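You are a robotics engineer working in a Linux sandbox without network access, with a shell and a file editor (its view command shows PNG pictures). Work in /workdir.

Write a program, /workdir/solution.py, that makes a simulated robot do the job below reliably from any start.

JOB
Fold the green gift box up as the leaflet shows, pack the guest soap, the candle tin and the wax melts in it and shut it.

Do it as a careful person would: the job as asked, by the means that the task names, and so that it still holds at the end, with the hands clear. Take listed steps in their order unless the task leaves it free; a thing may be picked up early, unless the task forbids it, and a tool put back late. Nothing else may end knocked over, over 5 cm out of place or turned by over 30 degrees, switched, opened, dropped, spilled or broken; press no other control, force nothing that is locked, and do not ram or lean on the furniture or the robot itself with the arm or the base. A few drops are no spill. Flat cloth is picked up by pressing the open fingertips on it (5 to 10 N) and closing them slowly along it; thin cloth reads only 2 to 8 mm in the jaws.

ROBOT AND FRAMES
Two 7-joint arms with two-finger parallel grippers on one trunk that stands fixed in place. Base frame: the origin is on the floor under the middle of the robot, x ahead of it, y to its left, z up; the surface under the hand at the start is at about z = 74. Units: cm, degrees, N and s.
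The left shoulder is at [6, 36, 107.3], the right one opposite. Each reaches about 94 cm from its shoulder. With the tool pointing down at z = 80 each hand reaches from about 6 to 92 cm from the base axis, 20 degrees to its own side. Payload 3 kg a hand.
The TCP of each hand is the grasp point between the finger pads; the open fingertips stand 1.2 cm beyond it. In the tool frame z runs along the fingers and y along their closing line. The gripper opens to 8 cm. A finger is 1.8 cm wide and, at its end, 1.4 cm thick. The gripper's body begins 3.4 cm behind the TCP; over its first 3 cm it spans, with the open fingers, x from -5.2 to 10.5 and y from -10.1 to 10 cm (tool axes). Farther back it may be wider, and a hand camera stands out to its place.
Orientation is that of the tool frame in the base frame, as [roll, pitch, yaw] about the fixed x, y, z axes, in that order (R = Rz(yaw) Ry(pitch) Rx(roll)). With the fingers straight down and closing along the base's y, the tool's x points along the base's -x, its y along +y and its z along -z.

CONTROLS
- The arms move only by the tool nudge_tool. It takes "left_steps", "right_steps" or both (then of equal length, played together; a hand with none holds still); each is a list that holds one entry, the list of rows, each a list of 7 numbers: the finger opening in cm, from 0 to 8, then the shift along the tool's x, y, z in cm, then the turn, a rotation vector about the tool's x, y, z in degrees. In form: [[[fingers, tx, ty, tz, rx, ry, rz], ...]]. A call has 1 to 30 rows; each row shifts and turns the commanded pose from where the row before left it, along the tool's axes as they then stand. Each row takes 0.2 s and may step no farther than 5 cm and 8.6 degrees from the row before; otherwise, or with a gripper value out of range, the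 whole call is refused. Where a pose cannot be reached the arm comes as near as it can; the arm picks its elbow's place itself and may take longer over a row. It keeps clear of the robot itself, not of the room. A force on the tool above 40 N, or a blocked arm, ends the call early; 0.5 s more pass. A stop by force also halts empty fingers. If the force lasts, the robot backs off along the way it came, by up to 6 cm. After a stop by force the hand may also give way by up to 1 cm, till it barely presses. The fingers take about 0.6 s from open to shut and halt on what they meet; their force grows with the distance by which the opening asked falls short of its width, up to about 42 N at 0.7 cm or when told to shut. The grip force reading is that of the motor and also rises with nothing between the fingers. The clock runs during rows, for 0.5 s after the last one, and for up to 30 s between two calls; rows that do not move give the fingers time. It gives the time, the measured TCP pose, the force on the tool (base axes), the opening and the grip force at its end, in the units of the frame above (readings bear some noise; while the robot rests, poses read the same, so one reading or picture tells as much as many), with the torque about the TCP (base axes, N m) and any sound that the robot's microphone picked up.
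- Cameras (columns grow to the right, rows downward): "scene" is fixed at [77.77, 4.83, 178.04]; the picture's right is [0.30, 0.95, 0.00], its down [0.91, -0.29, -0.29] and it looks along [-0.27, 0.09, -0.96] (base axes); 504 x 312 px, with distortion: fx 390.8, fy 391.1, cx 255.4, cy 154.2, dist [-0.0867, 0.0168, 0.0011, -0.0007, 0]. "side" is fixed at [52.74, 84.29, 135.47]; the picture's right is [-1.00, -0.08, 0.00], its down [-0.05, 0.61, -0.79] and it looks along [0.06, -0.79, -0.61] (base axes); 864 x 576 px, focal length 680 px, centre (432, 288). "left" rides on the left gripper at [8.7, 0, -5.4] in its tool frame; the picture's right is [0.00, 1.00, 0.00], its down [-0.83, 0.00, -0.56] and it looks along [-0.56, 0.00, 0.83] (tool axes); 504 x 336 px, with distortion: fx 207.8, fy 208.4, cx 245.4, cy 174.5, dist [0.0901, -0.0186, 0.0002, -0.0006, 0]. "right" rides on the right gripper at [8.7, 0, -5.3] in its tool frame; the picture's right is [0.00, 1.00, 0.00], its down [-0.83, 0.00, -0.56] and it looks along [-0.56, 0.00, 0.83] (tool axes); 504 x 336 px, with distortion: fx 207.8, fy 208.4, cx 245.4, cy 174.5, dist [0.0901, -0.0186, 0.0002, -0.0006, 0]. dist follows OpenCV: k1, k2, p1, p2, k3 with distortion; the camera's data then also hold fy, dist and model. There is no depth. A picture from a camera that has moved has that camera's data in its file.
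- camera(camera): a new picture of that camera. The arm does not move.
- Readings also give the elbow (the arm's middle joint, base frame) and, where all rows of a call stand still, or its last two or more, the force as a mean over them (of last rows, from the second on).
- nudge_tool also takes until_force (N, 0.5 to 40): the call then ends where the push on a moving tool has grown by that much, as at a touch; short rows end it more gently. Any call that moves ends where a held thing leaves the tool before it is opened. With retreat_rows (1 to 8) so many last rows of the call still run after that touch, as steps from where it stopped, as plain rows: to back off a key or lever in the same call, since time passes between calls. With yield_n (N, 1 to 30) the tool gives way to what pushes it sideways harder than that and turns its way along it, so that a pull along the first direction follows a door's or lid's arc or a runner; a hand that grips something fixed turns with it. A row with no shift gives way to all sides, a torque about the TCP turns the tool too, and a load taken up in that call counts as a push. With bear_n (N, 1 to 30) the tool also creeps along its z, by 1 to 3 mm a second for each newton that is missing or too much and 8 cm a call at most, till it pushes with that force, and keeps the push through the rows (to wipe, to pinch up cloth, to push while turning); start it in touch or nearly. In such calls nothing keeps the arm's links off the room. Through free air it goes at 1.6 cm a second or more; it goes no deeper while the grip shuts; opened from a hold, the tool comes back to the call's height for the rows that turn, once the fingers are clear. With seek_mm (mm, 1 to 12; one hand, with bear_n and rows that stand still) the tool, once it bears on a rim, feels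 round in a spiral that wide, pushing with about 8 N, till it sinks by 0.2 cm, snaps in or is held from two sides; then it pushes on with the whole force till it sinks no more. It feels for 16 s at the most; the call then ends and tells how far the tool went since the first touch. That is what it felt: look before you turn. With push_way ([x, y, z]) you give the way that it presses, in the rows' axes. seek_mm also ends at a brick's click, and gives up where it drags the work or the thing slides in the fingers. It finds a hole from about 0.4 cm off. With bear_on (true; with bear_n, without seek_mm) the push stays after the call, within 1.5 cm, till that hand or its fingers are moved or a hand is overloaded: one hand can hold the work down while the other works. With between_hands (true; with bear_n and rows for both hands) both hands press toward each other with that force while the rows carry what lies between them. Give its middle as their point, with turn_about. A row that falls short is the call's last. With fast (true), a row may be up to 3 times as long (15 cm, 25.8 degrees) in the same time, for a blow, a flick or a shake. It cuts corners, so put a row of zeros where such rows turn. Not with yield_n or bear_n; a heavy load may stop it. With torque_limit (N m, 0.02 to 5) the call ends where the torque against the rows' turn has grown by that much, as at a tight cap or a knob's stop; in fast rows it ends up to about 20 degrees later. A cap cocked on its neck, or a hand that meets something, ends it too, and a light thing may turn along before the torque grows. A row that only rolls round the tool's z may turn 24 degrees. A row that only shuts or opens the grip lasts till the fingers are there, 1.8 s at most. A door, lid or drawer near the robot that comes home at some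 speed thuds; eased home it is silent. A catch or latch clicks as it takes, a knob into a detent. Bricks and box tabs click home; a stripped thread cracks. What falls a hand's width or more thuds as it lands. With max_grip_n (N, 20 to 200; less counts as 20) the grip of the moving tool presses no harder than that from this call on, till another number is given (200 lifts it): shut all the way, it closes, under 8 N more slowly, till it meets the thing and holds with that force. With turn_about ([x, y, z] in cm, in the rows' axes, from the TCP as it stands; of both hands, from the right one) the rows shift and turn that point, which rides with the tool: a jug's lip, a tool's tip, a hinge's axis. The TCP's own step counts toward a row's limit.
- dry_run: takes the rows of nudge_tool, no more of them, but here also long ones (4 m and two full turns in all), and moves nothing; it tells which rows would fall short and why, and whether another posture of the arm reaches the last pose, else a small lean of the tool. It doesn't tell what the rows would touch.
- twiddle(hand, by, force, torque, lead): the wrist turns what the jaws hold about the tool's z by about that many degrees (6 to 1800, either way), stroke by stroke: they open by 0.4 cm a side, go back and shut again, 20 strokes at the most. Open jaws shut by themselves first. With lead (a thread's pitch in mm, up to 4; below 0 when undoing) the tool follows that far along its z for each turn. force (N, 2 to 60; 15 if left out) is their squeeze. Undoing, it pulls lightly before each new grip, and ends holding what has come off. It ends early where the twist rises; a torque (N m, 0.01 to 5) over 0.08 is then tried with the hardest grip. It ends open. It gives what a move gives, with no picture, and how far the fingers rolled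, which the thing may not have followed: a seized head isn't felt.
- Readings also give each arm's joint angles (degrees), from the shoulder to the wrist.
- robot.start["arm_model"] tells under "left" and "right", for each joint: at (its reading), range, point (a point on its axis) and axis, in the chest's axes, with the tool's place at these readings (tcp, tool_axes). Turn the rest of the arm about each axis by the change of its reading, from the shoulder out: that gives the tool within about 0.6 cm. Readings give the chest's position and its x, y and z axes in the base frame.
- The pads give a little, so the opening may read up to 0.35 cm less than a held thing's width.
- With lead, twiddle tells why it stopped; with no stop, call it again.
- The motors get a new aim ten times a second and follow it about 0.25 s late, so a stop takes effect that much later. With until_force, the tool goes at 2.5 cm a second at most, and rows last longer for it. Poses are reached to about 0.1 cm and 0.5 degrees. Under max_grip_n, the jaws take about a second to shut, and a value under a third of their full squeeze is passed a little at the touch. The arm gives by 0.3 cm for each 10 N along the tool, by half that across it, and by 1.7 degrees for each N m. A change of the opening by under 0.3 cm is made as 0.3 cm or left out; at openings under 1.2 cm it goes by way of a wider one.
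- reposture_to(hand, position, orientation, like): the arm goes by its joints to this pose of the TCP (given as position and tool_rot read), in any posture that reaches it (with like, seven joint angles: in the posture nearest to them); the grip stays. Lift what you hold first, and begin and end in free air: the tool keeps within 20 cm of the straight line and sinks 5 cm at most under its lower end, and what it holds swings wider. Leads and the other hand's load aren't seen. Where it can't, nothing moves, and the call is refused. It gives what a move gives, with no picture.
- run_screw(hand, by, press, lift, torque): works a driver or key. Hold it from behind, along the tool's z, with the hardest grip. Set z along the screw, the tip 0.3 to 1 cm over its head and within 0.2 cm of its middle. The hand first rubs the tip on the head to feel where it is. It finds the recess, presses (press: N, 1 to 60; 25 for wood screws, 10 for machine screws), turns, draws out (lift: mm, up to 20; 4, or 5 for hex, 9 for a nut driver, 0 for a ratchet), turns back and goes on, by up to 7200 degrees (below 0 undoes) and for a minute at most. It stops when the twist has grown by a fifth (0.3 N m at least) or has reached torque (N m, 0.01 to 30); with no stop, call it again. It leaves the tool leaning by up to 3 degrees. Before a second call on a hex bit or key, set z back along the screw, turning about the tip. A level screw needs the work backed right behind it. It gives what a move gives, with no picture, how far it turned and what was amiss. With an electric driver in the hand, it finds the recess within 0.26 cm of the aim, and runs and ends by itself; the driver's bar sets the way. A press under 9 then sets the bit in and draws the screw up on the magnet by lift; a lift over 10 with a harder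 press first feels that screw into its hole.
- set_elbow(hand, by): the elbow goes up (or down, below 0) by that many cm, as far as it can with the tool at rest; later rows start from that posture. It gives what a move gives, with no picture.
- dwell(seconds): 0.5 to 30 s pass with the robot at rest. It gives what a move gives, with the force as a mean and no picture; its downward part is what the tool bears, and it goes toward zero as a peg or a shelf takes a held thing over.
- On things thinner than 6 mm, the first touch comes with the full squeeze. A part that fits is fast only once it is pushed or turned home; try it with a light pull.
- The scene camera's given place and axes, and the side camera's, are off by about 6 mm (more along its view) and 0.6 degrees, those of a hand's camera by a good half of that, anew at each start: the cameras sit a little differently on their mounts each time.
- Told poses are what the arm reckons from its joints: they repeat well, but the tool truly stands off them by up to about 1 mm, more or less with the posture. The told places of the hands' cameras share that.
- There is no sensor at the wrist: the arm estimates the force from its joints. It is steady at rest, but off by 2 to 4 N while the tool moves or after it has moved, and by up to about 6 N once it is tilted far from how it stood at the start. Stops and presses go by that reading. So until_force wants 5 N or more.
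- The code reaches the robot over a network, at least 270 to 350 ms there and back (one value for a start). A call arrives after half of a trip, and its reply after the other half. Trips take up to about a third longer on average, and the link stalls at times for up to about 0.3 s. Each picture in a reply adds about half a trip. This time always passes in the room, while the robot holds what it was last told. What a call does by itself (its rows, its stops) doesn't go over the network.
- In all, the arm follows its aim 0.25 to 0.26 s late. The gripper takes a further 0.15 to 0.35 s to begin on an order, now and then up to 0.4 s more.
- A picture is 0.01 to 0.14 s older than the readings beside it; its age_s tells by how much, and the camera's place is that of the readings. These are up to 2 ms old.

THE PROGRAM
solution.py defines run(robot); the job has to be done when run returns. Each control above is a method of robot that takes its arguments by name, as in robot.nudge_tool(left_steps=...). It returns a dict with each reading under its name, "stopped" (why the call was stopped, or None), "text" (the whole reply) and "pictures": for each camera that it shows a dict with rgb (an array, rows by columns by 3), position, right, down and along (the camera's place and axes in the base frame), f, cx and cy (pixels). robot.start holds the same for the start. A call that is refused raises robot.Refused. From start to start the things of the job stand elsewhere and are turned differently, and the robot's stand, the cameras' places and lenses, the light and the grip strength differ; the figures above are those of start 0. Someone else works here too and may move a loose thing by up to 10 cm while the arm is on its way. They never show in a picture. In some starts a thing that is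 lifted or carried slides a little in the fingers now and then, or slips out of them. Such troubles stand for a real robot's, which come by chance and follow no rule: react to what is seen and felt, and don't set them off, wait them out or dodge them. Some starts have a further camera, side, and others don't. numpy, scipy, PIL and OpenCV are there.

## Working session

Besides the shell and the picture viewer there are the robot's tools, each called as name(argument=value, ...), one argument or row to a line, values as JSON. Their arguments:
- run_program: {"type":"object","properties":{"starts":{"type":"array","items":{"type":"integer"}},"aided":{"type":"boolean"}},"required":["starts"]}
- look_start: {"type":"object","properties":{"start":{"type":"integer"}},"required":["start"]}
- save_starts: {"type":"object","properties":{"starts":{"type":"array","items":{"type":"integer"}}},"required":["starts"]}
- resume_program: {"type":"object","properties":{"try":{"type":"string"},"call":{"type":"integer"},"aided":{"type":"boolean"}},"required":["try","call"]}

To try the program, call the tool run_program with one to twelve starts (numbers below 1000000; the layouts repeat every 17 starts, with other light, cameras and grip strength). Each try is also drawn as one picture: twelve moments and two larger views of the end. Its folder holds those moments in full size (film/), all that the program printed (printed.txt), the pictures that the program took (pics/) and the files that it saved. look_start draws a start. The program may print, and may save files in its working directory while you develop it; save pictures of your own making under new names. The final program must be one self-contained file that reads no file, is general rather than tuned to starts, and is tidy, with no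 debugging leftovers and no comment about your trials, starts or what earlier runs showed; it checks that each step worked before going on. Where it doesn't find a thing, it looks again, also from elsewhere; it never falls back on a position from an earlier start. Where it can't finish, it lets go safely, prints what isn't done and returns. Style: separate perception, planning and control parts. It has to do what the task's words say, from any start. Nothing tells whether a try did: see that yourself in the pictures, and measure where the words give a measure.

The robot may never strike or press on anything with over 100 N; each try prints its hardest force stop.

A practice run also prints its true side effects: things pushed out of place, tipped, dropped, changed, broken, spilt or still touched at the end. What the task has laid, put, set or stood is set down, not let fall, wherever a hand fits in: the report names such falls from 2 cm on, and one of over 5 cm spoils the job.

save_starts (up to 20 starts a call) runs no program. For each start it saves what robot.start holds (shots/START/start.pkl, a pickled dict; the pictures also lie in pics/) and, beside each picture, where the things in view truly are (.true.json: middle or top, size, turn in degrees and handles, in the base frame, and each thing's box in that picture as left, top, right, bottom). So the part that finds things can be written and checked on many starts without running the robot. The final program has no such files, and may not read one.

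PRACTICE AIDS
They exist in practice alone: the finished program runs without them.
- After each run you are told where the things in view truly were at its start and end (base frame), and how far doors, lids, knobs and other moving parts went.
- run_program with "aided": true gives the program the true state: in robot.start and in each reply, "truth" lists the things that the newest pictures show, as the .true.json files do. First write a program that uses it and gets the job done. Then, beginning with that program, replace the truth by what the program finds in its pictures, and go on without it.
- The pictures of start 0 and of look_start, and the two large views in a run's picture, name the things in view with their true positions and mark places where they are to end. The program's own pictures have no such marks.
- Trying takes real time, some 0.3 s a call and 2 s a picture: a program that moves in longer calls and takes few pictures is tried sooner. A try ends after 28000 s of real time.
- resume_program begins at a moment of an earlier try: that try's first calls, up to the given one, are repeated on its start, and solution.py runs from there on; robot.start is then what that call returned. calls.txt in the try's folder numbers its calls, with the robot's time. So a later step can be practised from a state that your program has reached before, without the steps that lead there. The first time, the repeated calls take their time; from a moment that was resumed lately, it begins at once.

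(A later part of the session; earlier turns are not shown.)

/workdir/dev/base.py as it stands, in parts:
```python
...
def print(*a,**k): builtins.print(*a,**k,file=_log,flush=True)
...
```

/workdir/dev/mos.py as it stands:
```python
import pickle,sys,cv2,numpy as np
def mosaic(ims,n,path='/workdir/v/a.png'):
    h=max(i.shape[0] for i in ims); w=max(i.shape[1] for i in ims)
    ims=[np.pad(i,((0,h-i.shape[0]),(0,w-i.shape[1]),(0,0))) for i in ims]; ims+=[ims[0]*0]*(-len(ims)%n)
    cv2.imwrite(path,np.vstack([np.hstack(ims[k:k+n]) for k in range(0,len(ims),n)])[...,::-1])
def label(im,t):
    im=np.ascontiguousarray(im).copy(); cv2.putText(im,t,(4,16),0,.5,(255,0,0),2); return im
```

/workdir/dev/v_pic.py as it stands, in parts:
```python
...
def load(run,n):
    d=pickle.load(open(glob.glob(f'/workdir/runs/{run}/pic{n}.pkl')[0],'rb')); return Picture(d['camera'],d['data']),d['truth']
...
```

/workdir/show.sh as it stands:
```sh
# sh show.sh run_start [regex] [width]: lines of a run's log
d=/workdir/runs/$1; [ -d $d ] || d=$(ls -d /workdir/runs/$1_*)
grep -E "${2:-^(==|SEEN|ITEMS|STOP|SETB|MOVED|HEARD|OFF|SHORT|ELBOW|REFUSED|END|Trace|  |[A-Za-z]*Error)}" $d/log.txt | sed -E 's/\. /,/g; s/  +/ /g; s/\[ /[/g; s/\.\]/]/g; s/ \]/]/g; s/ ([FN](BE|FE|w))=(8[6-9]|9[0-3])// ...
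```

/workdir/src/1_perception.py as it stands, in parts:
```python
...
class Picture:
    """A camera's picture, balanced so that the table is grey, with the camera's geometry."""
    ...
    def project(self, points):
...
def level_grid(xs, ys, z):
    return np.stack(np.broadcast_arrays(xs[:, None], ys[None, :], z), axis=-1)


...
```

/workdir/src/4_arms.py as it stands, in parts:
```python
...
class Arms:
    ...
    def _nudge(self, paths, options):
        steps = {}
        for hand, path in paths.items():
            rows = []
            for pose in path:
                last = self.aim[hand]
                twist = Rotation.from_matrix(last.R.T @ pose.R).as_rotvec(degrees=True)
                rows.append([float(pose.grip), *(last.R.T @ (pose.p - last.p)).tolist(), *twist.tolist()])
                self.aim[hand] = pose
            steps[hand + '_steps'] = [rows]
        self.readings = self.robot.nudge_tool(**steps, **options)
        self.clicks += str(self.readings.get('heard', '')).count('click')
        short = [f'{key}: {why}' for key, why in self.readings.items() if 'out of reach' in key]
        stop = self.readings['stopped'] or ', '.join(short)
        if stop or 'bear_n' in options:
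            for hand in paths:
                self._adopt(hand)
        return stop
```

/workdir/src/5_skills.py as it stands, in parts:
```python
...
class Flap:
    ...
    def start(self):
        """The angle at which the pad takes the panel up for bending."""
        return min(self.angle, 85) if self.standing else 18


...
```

View /workdir/v/a.png

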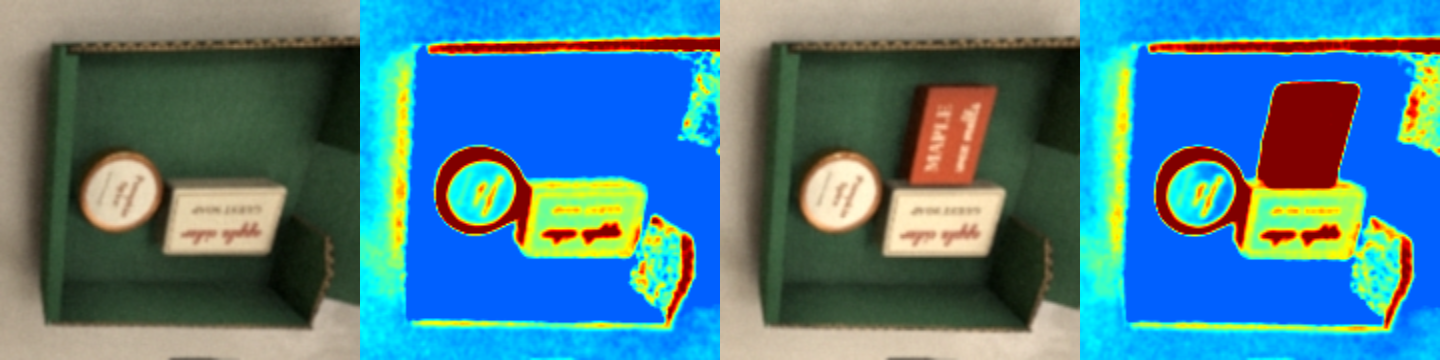

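```bash
cd /workdir && f(){ sed -E 's/ l\[[^r]*r\[/ r[/'; }; sh show.sh 075 '^(\(|over)' 220 | f | tail -9; echo; sh show.sh 082_start6 '^(\(|over|centred|tabs)' 220 | f | tail -17 | cut -c1-130; echo; sh show.sh 082_start8 '^(\(|over)' 220 | f | head -5;  sh show.sh 082_start8 '^(SEEN|MOVED|==)' 150 | sed -n '8,26p' | cut -c1-120
```

```text
over r[-0.05 -8.91 5.82] F[1,-3, 3] g5.2 FW=91 IW=48 LBE=90 LFE=91 LS=91 RBE=91 RFE=91 RS=89 WT=28 [50.4, 5.5] 11.0 0 #188
(-6.5, 5.7, 8, 4) r[-0.03 -8.29 5.66] F[1,3,6] g4.0 IW=53 LBE=90 LFE=90 LS=91 RBE=91 RFE=90 RS=89 WT=35 [50.4, 5.5] 11.0 0 #189
(-6.6, 5, 4, 2.8) r[0, -7.83 5.13] F[0,2,5] g2.8 FW=87 IW=58 LBE=90 LFE=90 LS=91 RBE=90 RFE=89 RS=89 WT=51 [50.4, 5.5] 11.0 0 #190
(-6.6, 4.3, 0, 2.3) r[0, -7.59 4.56] F[0,2,6] g2.4 IW=62 LBE=90 LFE=90 LS=91 RBE=90 RFE=90 RS=89 WT=62 [50.4, 5.5] 11.0 0 #191
(-6.3, 3.9, 0, 2.6) r[-0.02 -7.45 4.06] F[1,2,5] g2.6 IW=61 LBE=90 LFE=90 LS=91 RBE=90 RFE=90 RS=89 WT=70 [50.4, 5.5] 11.0 0 #192
(-5.4, 3, 0, 3.5) r[-0.09 -6.99 3.09] F[0,3,3] g3.5 IW=57 LBE=90 LFE=90 LS=91 RBE=90 RFE=90 RS=89 WT=75 [50.4, 5.5] 11.0 0 #193
(-5.6, 1.8, 0, 3.3) r[-0.1 -7.16 1.82] F[0,3,3] g3.3 IW=59 LBE=90 LFE=90 LS=91 RBE=90 RFE=90 RS=89 WT=88 [50.4, 5.5] 11.0 0 #194
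(-6.4, 1.4, 0, 2.4) r[-0.03 -7.63 1.43] F[1,2,3] g2.3 IW=68 LBE=90 LFE=90 LS=91 RBE=90 RFE=90 RS=89 WT=93 [50.4, 5.5] 11.0 0 #195
(-7.2, 1.4, 0, 1.6) r[-0.05 -7.94 1.51] F[1,3,5] g1.8 IW=89 LBE=90 LFE=90 LS=91 RBE=90 RFE=90 RS=89 WT=78 [50.4, 5.6] 11.0 0 #196

(-6.3, 3.9, 0, 2.6) r[-0.04 -7.53 3.92] F[2,1,4] g2.6 FS=91 IW=70 WT=64 [51.7, 6.6] 4.0 0 #235
(-5.4, 3, 0, 3.5) r[-0.1 -7.22 2.96] F[-1, 3, 3] g3.5 FS=91 FW=88 IW=74 WT=64 [51.7, 6.7] 4.0 0 #236
(-5.6, 1.8, 0, 3.3) r[-0.04 -7.37 1.72] F[1,4,2] g3.2 FS=91 FW=87 IW=79 WT=72 [51.7, 6.7] 4.0 0 #237
(-6.4, 1.4, 0, 2.4) r[-0.07 -7.71 1.31] F[1,4,1] g2.3 FS=91 FW=88 IW=87 WT=75 [51.7, 6.7] 4.0 0 #238
(-7.2, 1.4, 0, 1.6) r[-0.08 -7.98 1.32] F[1, 6,-1] g1.5 FS=91 IW=100 WT=72 [51.7, 6.7] 4.0 0 #239
centred r[-0.08 -8.33 1.33] F[0, 2,-1] g0.9 FS=88 IW=108 NS=88 WT=72 [51.7, 6.9] 4.0 0 #241
tabs 20 2.0 r[-0.01 -7.78 0.87] F[-6,-2,21] g2.1 FS=88 IW=90 NS=88 WT=76 [51.8, 6.4] 4.0 0 #243
tabs 20 0.5 r[0.02 -7.99 0.86] F[-5,-2,21] g1.7 FS=88 IW=94 NS=88 WT=76 [51.8, 6.6] 4.0 0 #244
tabs 20 1.3 r[0.05 -8.01 0.86] F[-3,-3,19] g1.7 FS=88 IW=96 NS=88 WT=75 [51.8, 6.6] 4.0 0 #245
centred r[-0.05 -8.31 0.91] F[2,2,6] g0.9 FS=88 IW=108 NS=88 WT=72 [51.7, 6.9] 4.0 0 #246
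tabs 26 2.0 r[-0.01 -7.73 0.8] F[-7,-5,26] g2.0 FS=88 IW=87 NS=88 WT=80 [51.8, 6.4] 4.0 0 #248
tabs 26 0.5 r[0.02 -7.84 0.8] F[-8,-5,27] g1.9 FS=88 IW=88 NS=88 WT=80 [51.8, 6.5] 4.0 0 #249
tabs 26 1.3 r[-0.06 -7.85 0.82] F[-5,-4,26] g1.9 FS=88 IW=89 NS=88 WT=79 [51.9, 6.5] 4.0 0 #250
centred r[0, -8.26 1.44] F[-1,-1, 0] g0.9 BW=-1 FS=88 IW=108 NS=88 WT=72 [51.7, 6.9] 4.0 0 #252
tabs 16 2.0 r[0.04 -7.96 0.91] F[-4,-2,16] g2.0 FS=88 IW=109 NS=88 WT=70 [51.8, 6.7] 4.0 0 #254
tabs 16 0.5 r[0.01 -8.29 0.87] F[-1,-3,15] g0.9 FS=88 IW=107 NS=88 WT=73 [51.9, 7.0] 4.0 0 #255
tabs 16 1.3 r[-0.01 -8.2 0.8] F[-1,0,15] g1.3 IW=99 WT=80 [51.9, 7.0] 4.0 0 #256

over r[0.14 -8.87 5.89] F[-2,-5,-0] g5.2 FS=88 FW=91 IW=45 NBE=94 NS=88 WT=31 [63.3, 6.6] 4.0 0 #289
(-6.5, 5.7, 8, 4) r[0.17 -8.29 5.82] F[0,1,3] g4.0 IW=49 NBE=94 NS=88 WT=36 [63.3, 6.6] 4.0 0 #290
(-6.6, 5, 4, 2.8) r[0.14 -7.85 5.26] F[2,0,3] g2.8 FW=85 IW=53 NBE=94 NS=88 WT=51 [63.3, 6.6] 4.0 0 #291
(-6.6, 4.3, 0, 2.3) r[0.15 -7.56 5.13] F[-3,-2,14] g2.4 IW=52 NBE=94 NS=88 WT=54 [63.3, 6.6] 4.0 0 #292
(-6.3, 3.9, 0, 2.6) r[0.16 -7.56 5.11] F[-6,-6,21] g2.4 IW=52 NBE=94 NS=88 WT=54 [63.3, 6.6] 4.0 0 #293
== break the creases of the wings 0 #52 t=100
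SEEN 0.96 [61.53 6.88] -2.1 Fw=18 Nw=16 err [0.03 -0.02] -0.1 #75
== stand the wings up 0 #75 t=142
SEEN 0.88 [62.53 6.72] 0.4 Nw=84 err [0.03 0.02] 0.4 Nw=-6 #97
== stand the wings up 1 #97 t=196
== find the items and clear them out of the way 0 #97 t=196
SEEN 0.93 [62.49 6.72] 0.2 Nw=84 err [-0.01 0.02] 0.2 Nw=-6 #116
SEEN 0.95 [62.8 6.69] 1.0 Nw=80 err [0, -0.01] 0.0 Nw=-16 #131
== stand the wings up 2 #131 t=275
SEEN 0.95 [63.22 6.66] 1.8 Nw=99 err [0.02 -0.04] -0.2 #147
== break the creases of the sides 0 #147 t=316
SEEN 0.93 [63.03 6.33] 3.1 FS=15 NS=18 Nw=99 err [0.03 0.03] 0.1 #170
== stand the sides up 0 #170 t=359
SEEN 0.94 [63.03 6.39] 5.0 FS=76 NS=76 Nw=99 err [0.03 -0.01] 0.0 #190
== turn the back ears in 0 #190 t=410
SEEN 0.93 [63.17 6.46] 4.8 FS=75 NS=74 Nw=98 err [-0.03 -0.04] -0.2 #208
== turn the front ears in 0 #208 t=456
SEEN 0.93 [63.29 6.38] 4.8 FS=75 NS=74 Nw=99 err [-0.01 -0.02] -0.2 #228
== break the creases of the flap and the inner wall 0 #228 t=505
```

```bash
cd /workdir && tail -22 runs/082_start13/q.txt | sed -E 's/nudge_tool//; s/, /,/g' | awk 'NR%2==0'; python3 - <<'E'
import re
for s in (6,8,13):
    Q=[[list(map(int,g.split(','))) for g in re.findall(r'\[([^\]]*)\]',l)] for l in open(f'/workdir/runs/082_start{s}/q.txt')]
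    import numpy as np
    L=np.array([q[0] for q in Q]);R=np.array([q[3] for q in Q]); print(s,L.min(0),L.max(0),R.min(0),R.max(0),min(q[4][1] for q in Q))
E
cd dev; python3 - <<'E'
from P import *
ims=[]
for i in range(17):
    s=pickle.load(open(f'/workdir/shots/{i}/start.pkl','rb')); p=Picture('scene',s['pictures']['scene'])
    g=level_grid(np.arange(40,100,.5),np.arange(-80,-30,.5),74.); m=p.project(g).astype(np.float32)
    im=cv2.remap(p.data['rgb'],m,None,cv2.INTER_LINEAR); im[::10,[40,50,60]]=(255,0,0); ims.append(label(im,str(i)))
mosaic(ims,9)
E
```

```text
113  [-14,-18,27,154,12,52,2] e[4,32,140] p[41,28,95] [22,-1,16,138,9,51,34] e[12,-31,139] p[41,-6,95]
115 reposture_to [11,-16,1,154,3,52,9] e[5,36,140] p[41,28,95] [22,-1,16,138,9,52,33] e[12,-31,139] p[41,-6,95]
119  [62,11,-37,137,53,35,-108] e[16,27,137] p[51,11,90] [45,-3,6,155,60,18,-95] e[10,-31,139] p[35,-4,90]
121  [25,30,7,124,52,25,-106] e[27,26,130] p[53,6,79] [51,24,10,136,112,5,-143] e[18,-20,133] p[33,2,79]
123  [23,35,9,123,54,22,-110] e[28,25,129] p[53,6,76] [55,29,5,133,121,8,-152] e[18,-17,131] p[33,2,76]
125  [22,34,11,125,56,18,-113] e[28,25,129] p[52,6,76] [52,29,7,133,115,8,-147] e[19,-18,131] p[34,2,76]
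127  [22,34,12,126,61,15,-117] e[28,25,129] p[52,6,76] [47,28,11,135,100,9,-133] e[20,-19,131] p[34,2,76]
129  [18,34,19,126,72,6,-130] e[28,26,129] p[52,6,76] [45,26,9,137,83,16,-116] e[20,-20,132] p[34,2,76]
131  [13,36,26,126,82,0,-143] e[29,27,129] p[52,6,77] [24,28,26,138,61,15,-99] e[24,-24,132] p[35,2,77]
133  [17,35,22,120,120,-1,-182] e[29,26,129] p[51,6,77] [14,30,33,138,47,20,-88] e[26,-27,131] p[36,2,78]
135  [-18,55,60,105,128,-33,-208] e[35,38,122] p[53,7,82] [8,14,46,149,58,9,-93] e[19,-28,136] p[34,0,84]
6 [-103  -14  -38  106  -33    0 -162] [ 51  50 115 161  92  66  48] [ -18  -24  -27   85  -19    2 -156] [ 62  56  48 155  92  68  38] -41
8 [ -25    7  -26   81   -6    3 -138] [ 31  57  33 149  57  65  25] [ -14   -4  -21   45  -15   11 -108] [ 54  77  35 140  53  72  40] -39
13 [ -18  -32 -105  101   -6  -33 -208] [ 97  59  60 164 128  61  35] [   4  -21  -18   95   -4    2 -152] [ 75  51  46 165 121  67  44] -40
```

View /workdir/v/a.png

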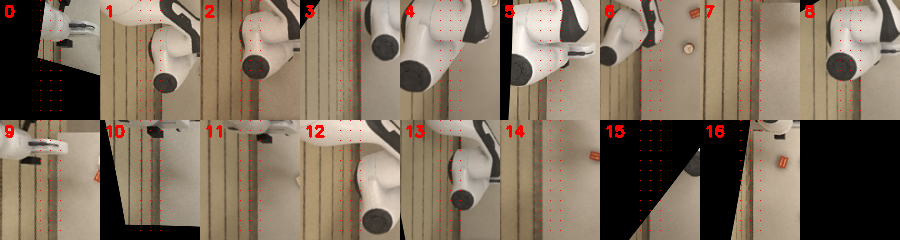

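```bash
cd /workdir; cat build.sh; cat show.sh; wc -l src/*; cat src/0_head.py src/1_perception.py
```

```text
# sh build.sh [run-number call] [extra file]: dev build, optionally with the state saved at that call
cd /workdir
cat src/0_head.py src/1_perception.py src/3_planning.py src/4_arms.py src/5_skills.py src/6_job.py src/dev_log.py > solution.py
python3 - "$@" >> solution.py <<'P'
import sys,glob,pickle
a=sys.argv[1:]
if len(a)>=2:
    s=pickle.load(open(glob.glob('runs/%s_*/state%s.pkl'%(a[0],a[1]))[0],'rb'))
    s['mounts']={h:m.tolist() for h,m in s['mounts'].items()}; s['cal']=any(s['mounts']['left']); s['edge']=float(s['edge']); s['grips']={h:float(g) for h,g in s['grips'].items()}
    print('STATE=%r'%s)
else: print('STATE=None')
if len(a)%2: print(open(a[-1]).read())
P
python3 -m py_compile solution.py
# sh show.sh run_start [regex] [width]: lines of a run's log
d=/workdir/runs/$1; [ -d $d ] || d=$(ls -d /workdir/runs/$1_*)
grep -E "${2:-^(==|SEEN|ITEMS|STOP|SETB|MOVED|HEARD|OFF|SHORT|ELBOW|REFUSED|END|Trace|  |[A-Za-z]*Error)}" $d/log.txt | sed -E 's/\. /,/g; s/  +/ /g; s/\[ /[/g; s/\.\]/]/g; s/ \]/]/g; s/ ([FN](BE|FE|w))=(8[6-9]|9[0-3])//g; s/ ([FN]S|FW)=(89|90)//g; s/the commanded p.*#/#/; s/-0,/0,/g' | cut -c1-${3:-170}
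  216 src/0_head.py
  284 src/1_perception.py
  193 src/3_planning.py
  201 src/4_arms.py
  483 src/5_skills.py
  291 src/6_job.py
   82 src/dev_log.py
   59 src/dev_run.py
    9 src/t1.py
 1818 total
"""Fold the green gift box, pack the soap, the tin and the wax melts in it and shut it.

Lengths are in cm, angles in degrees, forces in N. The box's frame has its origin on the table under
the middle of the floor panel, u across the blank (away from the robot), v toward the lid, z up.
"""
import math
import re
from collections import namedtuple

import cv2
import numpy as np
from scipy import ndimage
from scipy.optimize import least_squares
from scipy.spatial.transform import Rotation

# ---------------------------------------------------------------------------------------------
# Geometry
# ---------------------------------------------------------------------------------------------

U, V, UP = np.eye(3)
DOWN = -UP
HANDS = {'left': 1, 'right': -1}  # the side of the box, along v, on which each hand works
TIP = 1.2                         # fingertips beyond the TCP
HALF_FINGER = 0.9                 # half a finger's width
FINGER = 1.35                     # a fingertip's thickness
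OPEN = 8.0
WRIST_RANGE = (-65, 195)          # of the right hand; the left one's is its mirror image
TABLE = 74.0

Pose = namedtuple('Pose', 'p R grip')


def sin(deg):
    return math.sin(math.radians(deg))


def cos(deg):
    return math.cos(math.radians(deg))


def wrapped(angle, period=360):
    return (angle + period / 2) % period - period / 2


def unit(v):
    v = np.asarray(v, float)
    return v / np.linalg.norm(v, axis=-1, keepdims=True)


def turn(axis, deg):
    return cv2.Rodrigues(unit(axis) * math.radians(deg))[0]


def tool_axes(z, x):
    """Orientation with the fingers along z and the camera toward x."""
    z = unit(z)
    x = unit(np.asarray(x, float) - z * np.dot(x, z))
    return np.stack([x, np.cross(z, x), z], axis=1)


def lengthwise(lean=0.0):
    """Jaws closing along v, camera toward the robot, fingers leaning toward +v."""
    return tool_axes([0, sin(lean), -cos(lean)], -U)


def crosswise(hand, lean=0.0):
    """Jaws closing along u, wrist and camera leaning out to the hand's own side."""
    side = HANDS[hand]
    return tool_axes([0, -side * sin(lean), -cos(lean)], side * V)


def wrist_angle(hand, R):
    """How far the hand is turned about the vertical, within the range of its wrist."""
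    middle = -HANDS[hand] * np.mean(WRIST_RANGE)
    return middle + wrapped(math.degrees(math.atan2(-R[1, 0], -R[0, 0])) - middle)


def shifted(pose, by):
    return pose._replace(p=pose.p + by)


class Frame:
    """A level frame on the table."""

    def __init__(self, x, y, yaw):
        self.origin = np.array([x, y, TABLE], float)
        self.yaw = float(yaw)
        self.R = turn(UP, yaw)

    def point(self, local):
        return self.origin + np.asarray(local, float) @ self.R.T

    def way(self, local):
        return np.asarray(local, float) @ self.R.T

    def local(self, point):
        return (np.asarray(point, float) - self.origin) @ self.R

    def offset(self, u, v, yaw=0.0):
        return Frame(*self.point((u, v, 0))[:2], self.yaw + yaw)

    def distance(self, other):
        return np.linalg.norm(other.origin - self.origin)

    def pose(self, at, axes, grip, tool_point=(0, 0, TIP)):
        """The pose that puts a point of the tool at a point of this frame."""
        R = self.R @ axes
        return Pose(self.point(at) - R @ np.asarray(tool_point, float), R, grip)


# ---------------------------------------------------------------------------------------------
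# The things of the job
# ---------------------------------------------------------------------------------------------

CARD = 0.3
SIDE_HINGE, END_HINGE, WALL = 8.15, 8.65, 5.0
EAR_HINGE = 8.33
LID, FLAP = 16.31, 4.14
FLAP_HINGE = END_HINGE + WALL + LID
WING_HINGE, WING, WING_MIDDLE = 7.71, 4.19, 23.3

Panel = namedtuple('Panel', 'parent hinge outward corners')


def blank_panels():
    """The convex panels of the flat blank, parents first, each with the hinge that it turns on."""

    def strip(inner, half_inner, outer, half_outer):
        return [(-half_inner, inner), (half_inner, inner), (half_outer, outer), (-half_outer, outer)]

    panels = {
        'floor': (None, (0, 0), V, strip(-END_HINGE, SIDE_HINGE, END_HINGE, SIDE_HINGE)),
        'front wall': ('floor', (0, -END_HINGE), -V, strip(-END_HINGE, SIDE_HINGE, -13.65, SIDE_HINGE)),
        'wall top': ('front wall', (0, -13.65), -V, strip(-13.65, 7.85, -14.31, 7.85)),
        'inner wall': ('wall top', (0, -14.31), -V, strip(-14.31, 7.85, -19.25, 7.6)),
        'back wall': ('floor', (0, END_HINGE), V, strip(END_HINGE, SIDE_HINGE, 13.65, SIDE_HINGE)),
        'lid': ('back wall', (0, 13.65), V, strip(13.65, WING_HINGE, FLAP_HINGE, WING_HINGE)),
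        'flap': ('lid', (0, FLAP_HINGE), V, strip(FLAP_HINGE, 7.15, FLAP_HINGE + FLAP, 6.0))}
    for name, side in SIDES.items():
        def mirrored(*corners):
            return [(side * u, v) for u, v in corners]
        panels[name + ' side'] = ('floor', (side * SIDE_HINGE, 0), side * U, mirrored(
            (SIDE_HINGE, -EAR_HINGE), (13.15, -EAR_HINGE), (13.15, EAR_HINGE), (SIDE_HINGE, EAR_HINGE)))
        for ear, tip in ((' front ear', -14.25), (' back ear', 14.0)):
            end = np.sign(tip)
            panels[name + ear] = (name + ' side', (0, end * EAR_HINGE), end * V, mirrored(
                (8.45, end * EAR_HINGE), (13.0, end * EAR_HINGE), (13.0, tip - 2 * end), (12.0, tip), (8.45, tip)))
        panels[name + ' wing'] = ('lid', (side * WING_HINGE, 0), side * U, mirrored(
            (WING_HINGE, 14.3), (9.3, 14.9), (10.8, 16.5), (11.9, 19.0), (11.9, 27.7), (WING_HINGE, 29.3)))
    return {name: Panel(parent, np.r_[hinge, 0.0], outward, np.c_[corners, np.zeros(len(corners))])
            for name, (parent, hinge, outward, corners) in panels.items()}


SIDES = {'far': 1, 'near': -1}
PANELS = blank_panels()


def both(panel):
    return [side + ' ' + panel for side in SIDES]


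LOCKED_BY_TABS = ['front wall', 'wall top', 'inner wall', *both('side'), *both('front ear')]


class Box(Frame):
    """Where the box lies, and the angle of each hinge that has been creased (0 flat, 90 square)."""

    def __init__(self, x, y, yaw, angles=(), locked=False):
        super().__init__(x, y, yaw)
        self.angles, self.locked = dict(angles), locked

    def __getitem__(self, hinge):
        return 89.5 if self.locked and hinge in LOCKED_BY_TABS else self.angles.get(hinge, 0.0)

    def folded(self, angles):
        if 'inner wall' in angles:  # the two creases of the roll-over move alike
            angles = {'wall top': angles['inner wall'], **angles}
        return Box(*self.origin[:2], self.yaw, {**self.angles, **angles}, self.locked)

    def at(self, x, y, yaw):
        return Box(x, y, yaw, self.angles, self.locked)

    def with_tabs_in(self):
        free = {hinge: angle for hinge, angle in self.angles.items() if hinge not in LOCKED_BY_TABS}
        return Box(*self.origin[:2], self.yaw, free, True)

    def placements(self):
        """For each panel, the turn and the shift from the flat blank into the base frame."""
        placed = {None: (self.R, self.origin + CARD / 2 * UP)}
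        for name, panel in PANELS.items():
            R, t = placed[panel.parent]
            fold = turn(np.cross(panel.outward, UP), self[name])
            placed[name] = (R @ fold, t + R @ (panel.hinge - fold @ panel.hinge))
        return [placed[name] for name in PANELS]


GOAL = 6.8  # half the square within the box that the wings and the flap leave free

Kind = namedtuple('Kind', 'length width height round red contrast')  # contrast: of its rim, in warmth
ITEMS = {'guest soap': Kind(7.0, 4.6, 2.2, False, False, 0.05),
         'candle tin': Kind(5.2, 5.2, 2.2, True, False, 0.12),
         'wax melts': Kind(5.6, 3.8, 2.0, False, True, 0.3)}

LEAFLET_WIDTH, LEAFLET_DEPTH, LEAFLET_HEIGHT, LEAFLET_LEAN = 42.0, 19.3, 26.5, 27.0

RING = np.array([(cos(angle), sin(angle), 0) for angle in np.arange(5.625, 360, 11.25)])


def rim_of(kind, margin=0.0):
    """Points round an item's foot, in its own frame."""
    ring = RING if kind.round else RING / abs(RING).max(axis=1, keepdims=True)
    return ring * [kind.length / 2 + margin, kind.width / 2 + margin, 0]


def rim_normals(kind):
    return RING if kind.round else np.sign(RING) * (abs(RING) == abs(RING).max(axis=1, keepdims=True))


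# ---------------------------------------------------------------------------------------------
# Perception: pictures
# ---------------------------------------------------------------------------------------------

class Picture:
    """A camera's picture, balanced so that the table is grey, with the camera's geometry."""

    def __init__(self, camera, data, mount=np.zeros(6)):
        self.camera, self.data = camera, data
        self.remount(mount)
        rgb = cv2.GaussianBlur(np.asarray(data['rgb'], np.float32), (0, 0), 0.8)
        if camera in HANDS:
            rgb = rgb[:int(0.72 * len(rgb))]  # the fingers fill the rest
        light = rgb.sum(axis=2)
        rgb *= 180 / np.median(rgb[light >= np.percentile(light, 70)], axis=0)
        r, g, b = cv2.split(np.log(rgb + 8))
        self.red, self.yellow = r - g, g - b
        self.warmth = np.maximum(r - b, -0.04)
        self.green = np.clip((g - r - 0.05) / 0.12, 0, 1)
        self.contrast = rgb[..., 1] - 1.3 * rgb[..., 0]

    def remount(self, mount):
        """Correct the camera's given place by a shift and a turn, both in its own axes."""
        axes = np.array([self.data['right'], self.data['down'], self.data['along']], float)
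        self.position = np.array(self.data['position']) + mount[:3] @ axes
        self.axes = cv2.Rodrigues(np.radians(mount[3:]))[0] @ axes

    def project(self, points):
        data = self.data
        x, y, z = np.moveaxis((points - self.position) @ self.axes.T, -1, 0)
        z = np.maximum(z, np.hypot(x, y) / 2 + 1e-6)
        x, y = x / z, y / z
        k1, k2, p1, p2, k3 = data.get('dist', np.zeros(5))
        r2 = x * x + y * y
        gain = 1 + r2 * (k1 + r2 * (k2 + r2 * k3))
        x, y = x * gain + 2 * p1 * x * y + p2 * (r2 + 2 * x * x), y * gain + p1 * (r2 + 2 * y * y) + 2 * p2 * x * y
        return np.stack([data['cx'] + data['f'] * x, data['cy'] + data.get('fy', data['f']) * y], axis=-1) - 0.5

    def read(self, layer, points):
        """A layer's values at a table of points; nan where they are out of view."""
        pixels = self.project(points).astype(np.float32)
        return cv2.remap(layer, pixels, None, cv2.INTER_LINEAR, borderValue=math.nan)


def level_grid(xs, ys, z):
    return np.stack(np.broadcast_arrays(xs[:, None], ys[None, :], z), axis=-1)


def search(template, pictures, around, span, turns, step):
    """The frame near another at which a template of green and plain points fits the pictures best."""
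    shifts = level_grid(*[np.arange(-span, span + step / 2, step)] * 2, 0.0).reshape(-1, 1, 3)
    best = (-math.inf, around)
    for by in turns:
        frame, score = Frame(*around.origin[:2], around.yaw + by), 0
        for picture in pictures:
            green, plain = template(frame, picture)
            score += (np.nansum(picture.read(picture.green, green + shifts), axis=1)
                      - np.nansum(picture.read(picture.green, plain + shifts), axis=1))
        top = np.argmax(score)
        if score[top] > best[0]:
            best = (score[top], Frame(*(frame.origin + shifts[top, 0])[:2], frame.yaw))
    return best


# ---------------------------------------------------------------------------------------------
# Perception: the box
# ---------------------------------------------------------------------------------------------

class Outline:
    """Points along the rims of the box's panels, and which of them a camera sees as green edges."""

    def __init__(self, spacing):
        self.bounds, rims = [], []
        for index, panel in enumerate(PANELS.values()):
            sides = np.roll(panel.corners, -1, axis=0) - panel.corners
            normals = unit(np.cross(sides, UP))
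            normals *= np.sign(normals[0] @ (panel.corners[0] - panel.corners.mean(axis=0)))
            self.bounds.append((normals, np.sum(normals * panel.corners, axis=1)))
            for corner, side, normal in zip(panel.corners, sides, normals):
                count = round(np.linalg.norm(side) / spacing)
                rims += [(index, corner + side * (k + 0.5) / count, normal) for k in range(count)]
        self.panel, self.point, self.normal = map(np.array, zip(*rims))
        beyond = self.point + 0.1 * self.normal
        self.cut = ~np.any([np.all(beyond @ normals.T < limits, axis=1) for normals, limits in self.bounds], axis=0)

    def depth(self, placements, eye, points):
        """How far before each point the line of sight meets the box; -inf where it misses."""
        nearest = np.full(len(points), -np.inf)
        for (R, t), (normals, limits) in zip(placements, self.bounds):
            start, sight = (eye - t) @ R, (points - eye) @ R
            part = (math.copysign(CARD / 2, start[2]) - start[2]) / (sight[:, 2] + 1e-9)
            hit = (part > 0) & np.all((start + part[:, None] * sight) @ normals.T < limits + 0.05, axis=1)
            nearest[hit] = np.maximum(nearest, (1 - part) * np.linalg.norm(sight, axis=1))[hit]
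        return nearest

    @staticmethod
    def placed(placements, panel, points):
        R, t = map(np.array, zip(*placements))
        return np.einsum('nij,nj->ni', R[panel], points) + t[panel]

    def edges(self, box, picture):
        """Edges in sight: their panels, places on the blank, places in the room and ways out."""
        placements, eye = box.placements(), picture.position
        R = np.array([R for R, _ in placements])[self.panel]
        face, normal = R[:, :, 2], np.einsum('nij,nj->ni', R, self.normal)
        sight = unit(self.placed(placements, self.panel, self.point) - eye)
        facing = -np.sum(face * sight, axis=1)
        flat = self.point + np.outer(np.sign(facing), CARD / 2 * UP)
        points = self.placed(placements, self.panel, flat)
        out = unit(np.cross(np.cross(face, normal), sight))
        out *= np.sign(np.sum(out * normal, axis=1))[:, None]
        inside, outside = np.split(self.depth(placements, eye, np.r_[points - 0.2 * out, points + 0.5 * out]), 2)
        bare = self.cut & (np.sum(normal * sight, axis=1) < -0.5) & (outside < 0)
        seen = (inside > -np.inf) & (inside < 1) & (abs(facing) > 0.1) & (bare | (outside == -np.inf))
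        return self.panel[seen], flat[seen], points[seen], out[seen]


FINE, COARSE = Outline(0.7), Outline(2.0)


def edge_offsets(picture, points, out, reach):
    """How far from each point the green ends: nan out of view, inf where it doesn't within reach."""
    step = 0.08
    along = step * np.arange(-round(reach / step) - 3, round(reach / step) + 4)
    line = points[:, None] + along[:, None] * out[:, None]
    contrast, green = picture.read(picture.contrast, line), picture.read(picture.green, line)
    drop = (contrast[:, :-2] - contrast[:, 2:])[:, 2:-2] * (green[:, :-6] > 0.5)
    drop *= 1 - 0.4 * (along[3:-3] / reach) ** 2
    peak = np.argmax(np.nan_to_num(drop), axis=1)
    near = abs(np.arange(drop.shape[1]) - peak[:, None]) <= 2
    weights = near * np.maximum(drop - 0.5 * drop.max(axis=1, keepdims=True), 1e-6)
    offsets = weights @ along[3:-3] / weights.sum(axis=1)
    found = (drop.max(axis=1) > 7) & (peak > 0) & (peak < drop.shape[1] - 1)
    return np.where(np.isnan(contrast).any(axis=1), np.nan, np.where(found, offsets, np.inf))


def agreement(box, pictures, reach=0.4):
    """For each edge point in view, from 1 where the picture bears it out to 0 where it doesn't."""
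    offsets = np.concatenate([edge_offsets(p, *FINE.edges(box, p)[2:], reach) for p in pictures])
    return 1 / (1 + (offsets[~np.isnan(offsets)] / reach) ** 2)


def best_borne_out(boxes, pictures):
    return max(boxes, key=lambda box: np.sum(agreement(box, pictures) - 0.35))


def find_box(box, pictures, span, turns, step):
    """The box, folded as it is, wherever it best fits the pictures."""

    def template(frame, picture):
        _, _, points, out = COARSE.edges(box.at(*frame.origin[:2], frame.yaw), picture)
        return points - step * out, points + step * out

    _, frame = search(template, pictures, box, span, turns, step)
    return box.at(*frame.origin[:2], frame.yaw)


def scan_hinge(box, pictures, hinge):
    """The box with one hinge at whichever angle the pictures bear out best."""
    if box.locked and hinge in LOCKED_BY_TABS:
        return box
    return best_borne_out([box.folded({hinge: angle}) for angle in range(0, 105, 4)], pictures)


def fit_box(box, pictures, reaches, mounts=None):
    """Fit the box's place and hinges to the green edges; given mounts, fit the cameras' too."""
    hinges, cameras = list(box.angles), list(mounts or ())
    guess = np.concatenate([box.origin[:2], [box.yaw], list(box.angles.values()), *(mounts[c] for c in cameras)])
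    doubt = np.concatenate([[9, 9, 30], np.full(len(hinges), 4), np.full(6 * len(cameras), 0.15)])

    def unpack(values):
        for camera, mount in zip(cameras, values[3 + len(hinges):].reshape(-1, 6)):
            mounts[camera] = mount
            for picture in pictures:
                if picture.camera == camera:
                    picture.remount(mount)
        return box.at(*values[:3]).folded(dict(zip(hinges, values[3:])))

    def misses(values):
        placements = unpack(values).placements()
        return np.concatenate([(values - guess) / doubt] + [
            np.sum((picture.project(FINE.placed(placements, panel, flat)) - target) * across, axis=1)
            for picture, panel, flat, target, across in matches])

    values = guess
    for reach in reaches:
        box, matches = unpack(values), []
        for picture in pictures:
            panel, flat, points, out = FINE.edges(box, picture)
            offsets = edge_offsets(picture, points, out, reach)
            found = np.isfinite(offsets)
            panel, flat, points, out = panel[found], flat[found], points[found], out[found]
            target = picture.project(points + offsets[found, None] * out)
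            across = unit(picture.project(points + 0.1 * out) - picture.project(points))
            matches.append((picture, panel, flat, target, across))
        values = least_squares(misses, values, loss='soft_l1', f_scale=2 * reach, x_scale=doubt, max_nfev=6).x
    return unpack(values)


def follow_box(guesses, pictures, hinges):
    """The box that the pictures show, given guesses at it and the hinges that may have moved."""
    options = []
    for box in guesses:
        box = fit_box(find_box(box, pictures, 12, range(-20, 21, 5), 1.5), pictures, (1.5, 0.8))
        for hinge in hinges:
            box = scan_hinge(box, pictures, hinge)
        options.append(fit_box(box, pictures, (0.6, 0.3)))
        if np.mean(agreement(options[-1], pictures)) > 0.88:
            break
    return best_borne_out(options, pictures)


# ---------------------------------------------------------------------------------------------
# Perception: the table, the leaflet and the items
# ---------------------------------------------------------------------------------------------

def find_table_edge(pictures, box):
    """The x of the table's near edge, where the yellower floor begins; None if it doesn't show."""
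    xs = np.arange(box.origin[0] - 40, box.origin[0], 0.5)
    grid, steps = level_grid(xs, np.arange(-40.0, 50), TABLE), 0
    for picture in pictures:
        yellow = np.where(picture.read(picture.green, grid) > 0, np.nan, picture.read(picture.yellow, grid))
        steps += np.nansum(np.clip(yellow[:-3] - yellow[3:] - 0.02, 0, 0.06) * (yellow[3:] < 0.06), axis=1)
    return xs[np.argmax(steps)] + 0.75 if steps.max() > 0.8 else None


def find_leaflet(pictures, box):
    """The middle of the leaflet's lower edge, u pointing behind it; None if it doesn't show."""
    drawings = [(v, up, 1.3) for v in (-15, -5, 5, 15) for up in (14.3, 23)] + [(v, 5, 2.4) for v in (-10, 10)]
    patch = [(across, up) for across in (-1, 0, 1) for up in (-1, 0, 1)]
    green = [(v + a * size, up + b * size) for v, up, size in drawings for a, b in patch]
    plain = [(v + 5 * a, up + 4.4 * b) for v, up, _ in drawings for a, b in patch if a or b]
    sheet = np.array([V, U * sin(LEAFLET_LEAN) + UP * cos(LEAFLET_LEAN)])

    def template(frame, _):
        return frame.point(green @ sheet), frame.point(plain @ sheet)

    _, frame = search(template, pictures, Frame(box.origin[0] + 30, box.origin[1] + 10, 0), 27, range(-40, 41, 5), 1.5)
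    score, frame = search(template, pictures, frame, 2, range(-5, 6), 0.5)
    return frame if score > 25 else None


Sighting = namedtuple('Sighting', 'score name frame')


def find_items(picture, table_edge):
    """The best sighting of each item that a hand's picture shows on the table."""
    grid = level_grid(*(middle + np.arange(-45, 45, 0.5) for middle in picture.position[:2]), TABLE + 1.5)
    warmth = picture.read(picture.warmth, grid)
    usable = ~np.isnan(warmth) & (grid[..., 0] > table_edge + 1)
    warmth = np.where(usable, np.minimum(warmth, 0.3), 0)
    near, round_about = (cv2.GaussianBlur(warmth, (0, 0), blur) / (cv2.GaussianBlur(usable * 1.0, (0, 0), blur) + 1e-6)
                         for blur in (3.5, 8))
    rise = (near - round_about) * ndimage.binary_erosion(usable, iterations=2)
    peaks = (rise == ndimage.maximum_filter(rise, 9)) & (rise > 0.015)
    sightings = [max(fit_item(picture, name, Frame(x, y, 0)) for name in ITEMS)
                 for x, y, _ in grid[peaks][np.argsort(-rise[peaks])[:10]]]
    return {name: frame for score, name, frame in sorted(sightings) if score > 0.66}


def fit_item(picture, name, frame):
    """Where an item's outline, near a frame, best follows a step from its warm colour to the ground's."""
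    kind = ITEMS[name]
    for span, step, turns in ((2.4, 0.4, range(0, 180, 10)), (0.4, 0.1, range(-6, 7, 2))):
        shifts = level_grid(*[np.arange(-span, span + step / 2, step)] * 2, 0.0).reshape(-1, 1, 3)
        options = []
        for by in [0] if kind.round else turns:
            turned = frame.offset(0, 0, by)
            rim, out = turned.point(rim_of(kind)), turned.way(rim_normals(kind))
            rim[:, 2] += kind.height * (np.sum((picture.position - rim) * out, axis=1) < 0)
            inside, outside = (picture.read(picture.warmth, rim + way * (0.15 + step / 2) * out + shifts) for way in (-1, 1))
            scores = np.mean(np.tanh(np.nan_to_num(inside - outside) / kind.contrast), axis=1)
            options.append((scores.max(), by, shifts[np.argmax(scores), 0]))
        score, by, shift = max(options)
        frame = Frame(*(frame.origin + shift)[:2], frame.yaw + by)
    top = frame.point([part * rim_of(kind) + kind.height * UP for part in (0.3, 0.5, 0.7)])
    red = np.mean(np.nan_to_num(picture.read(picture.red, top)))
    return Sighting(score * ((red > 0.25) == kind.red), name, frame)


def in_view(picture, name, frame):
    return not np.isnan(picture.read(picture.red, frame.point([rim_of(ITEMS[name], 1.5) + UP]))).any()
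```

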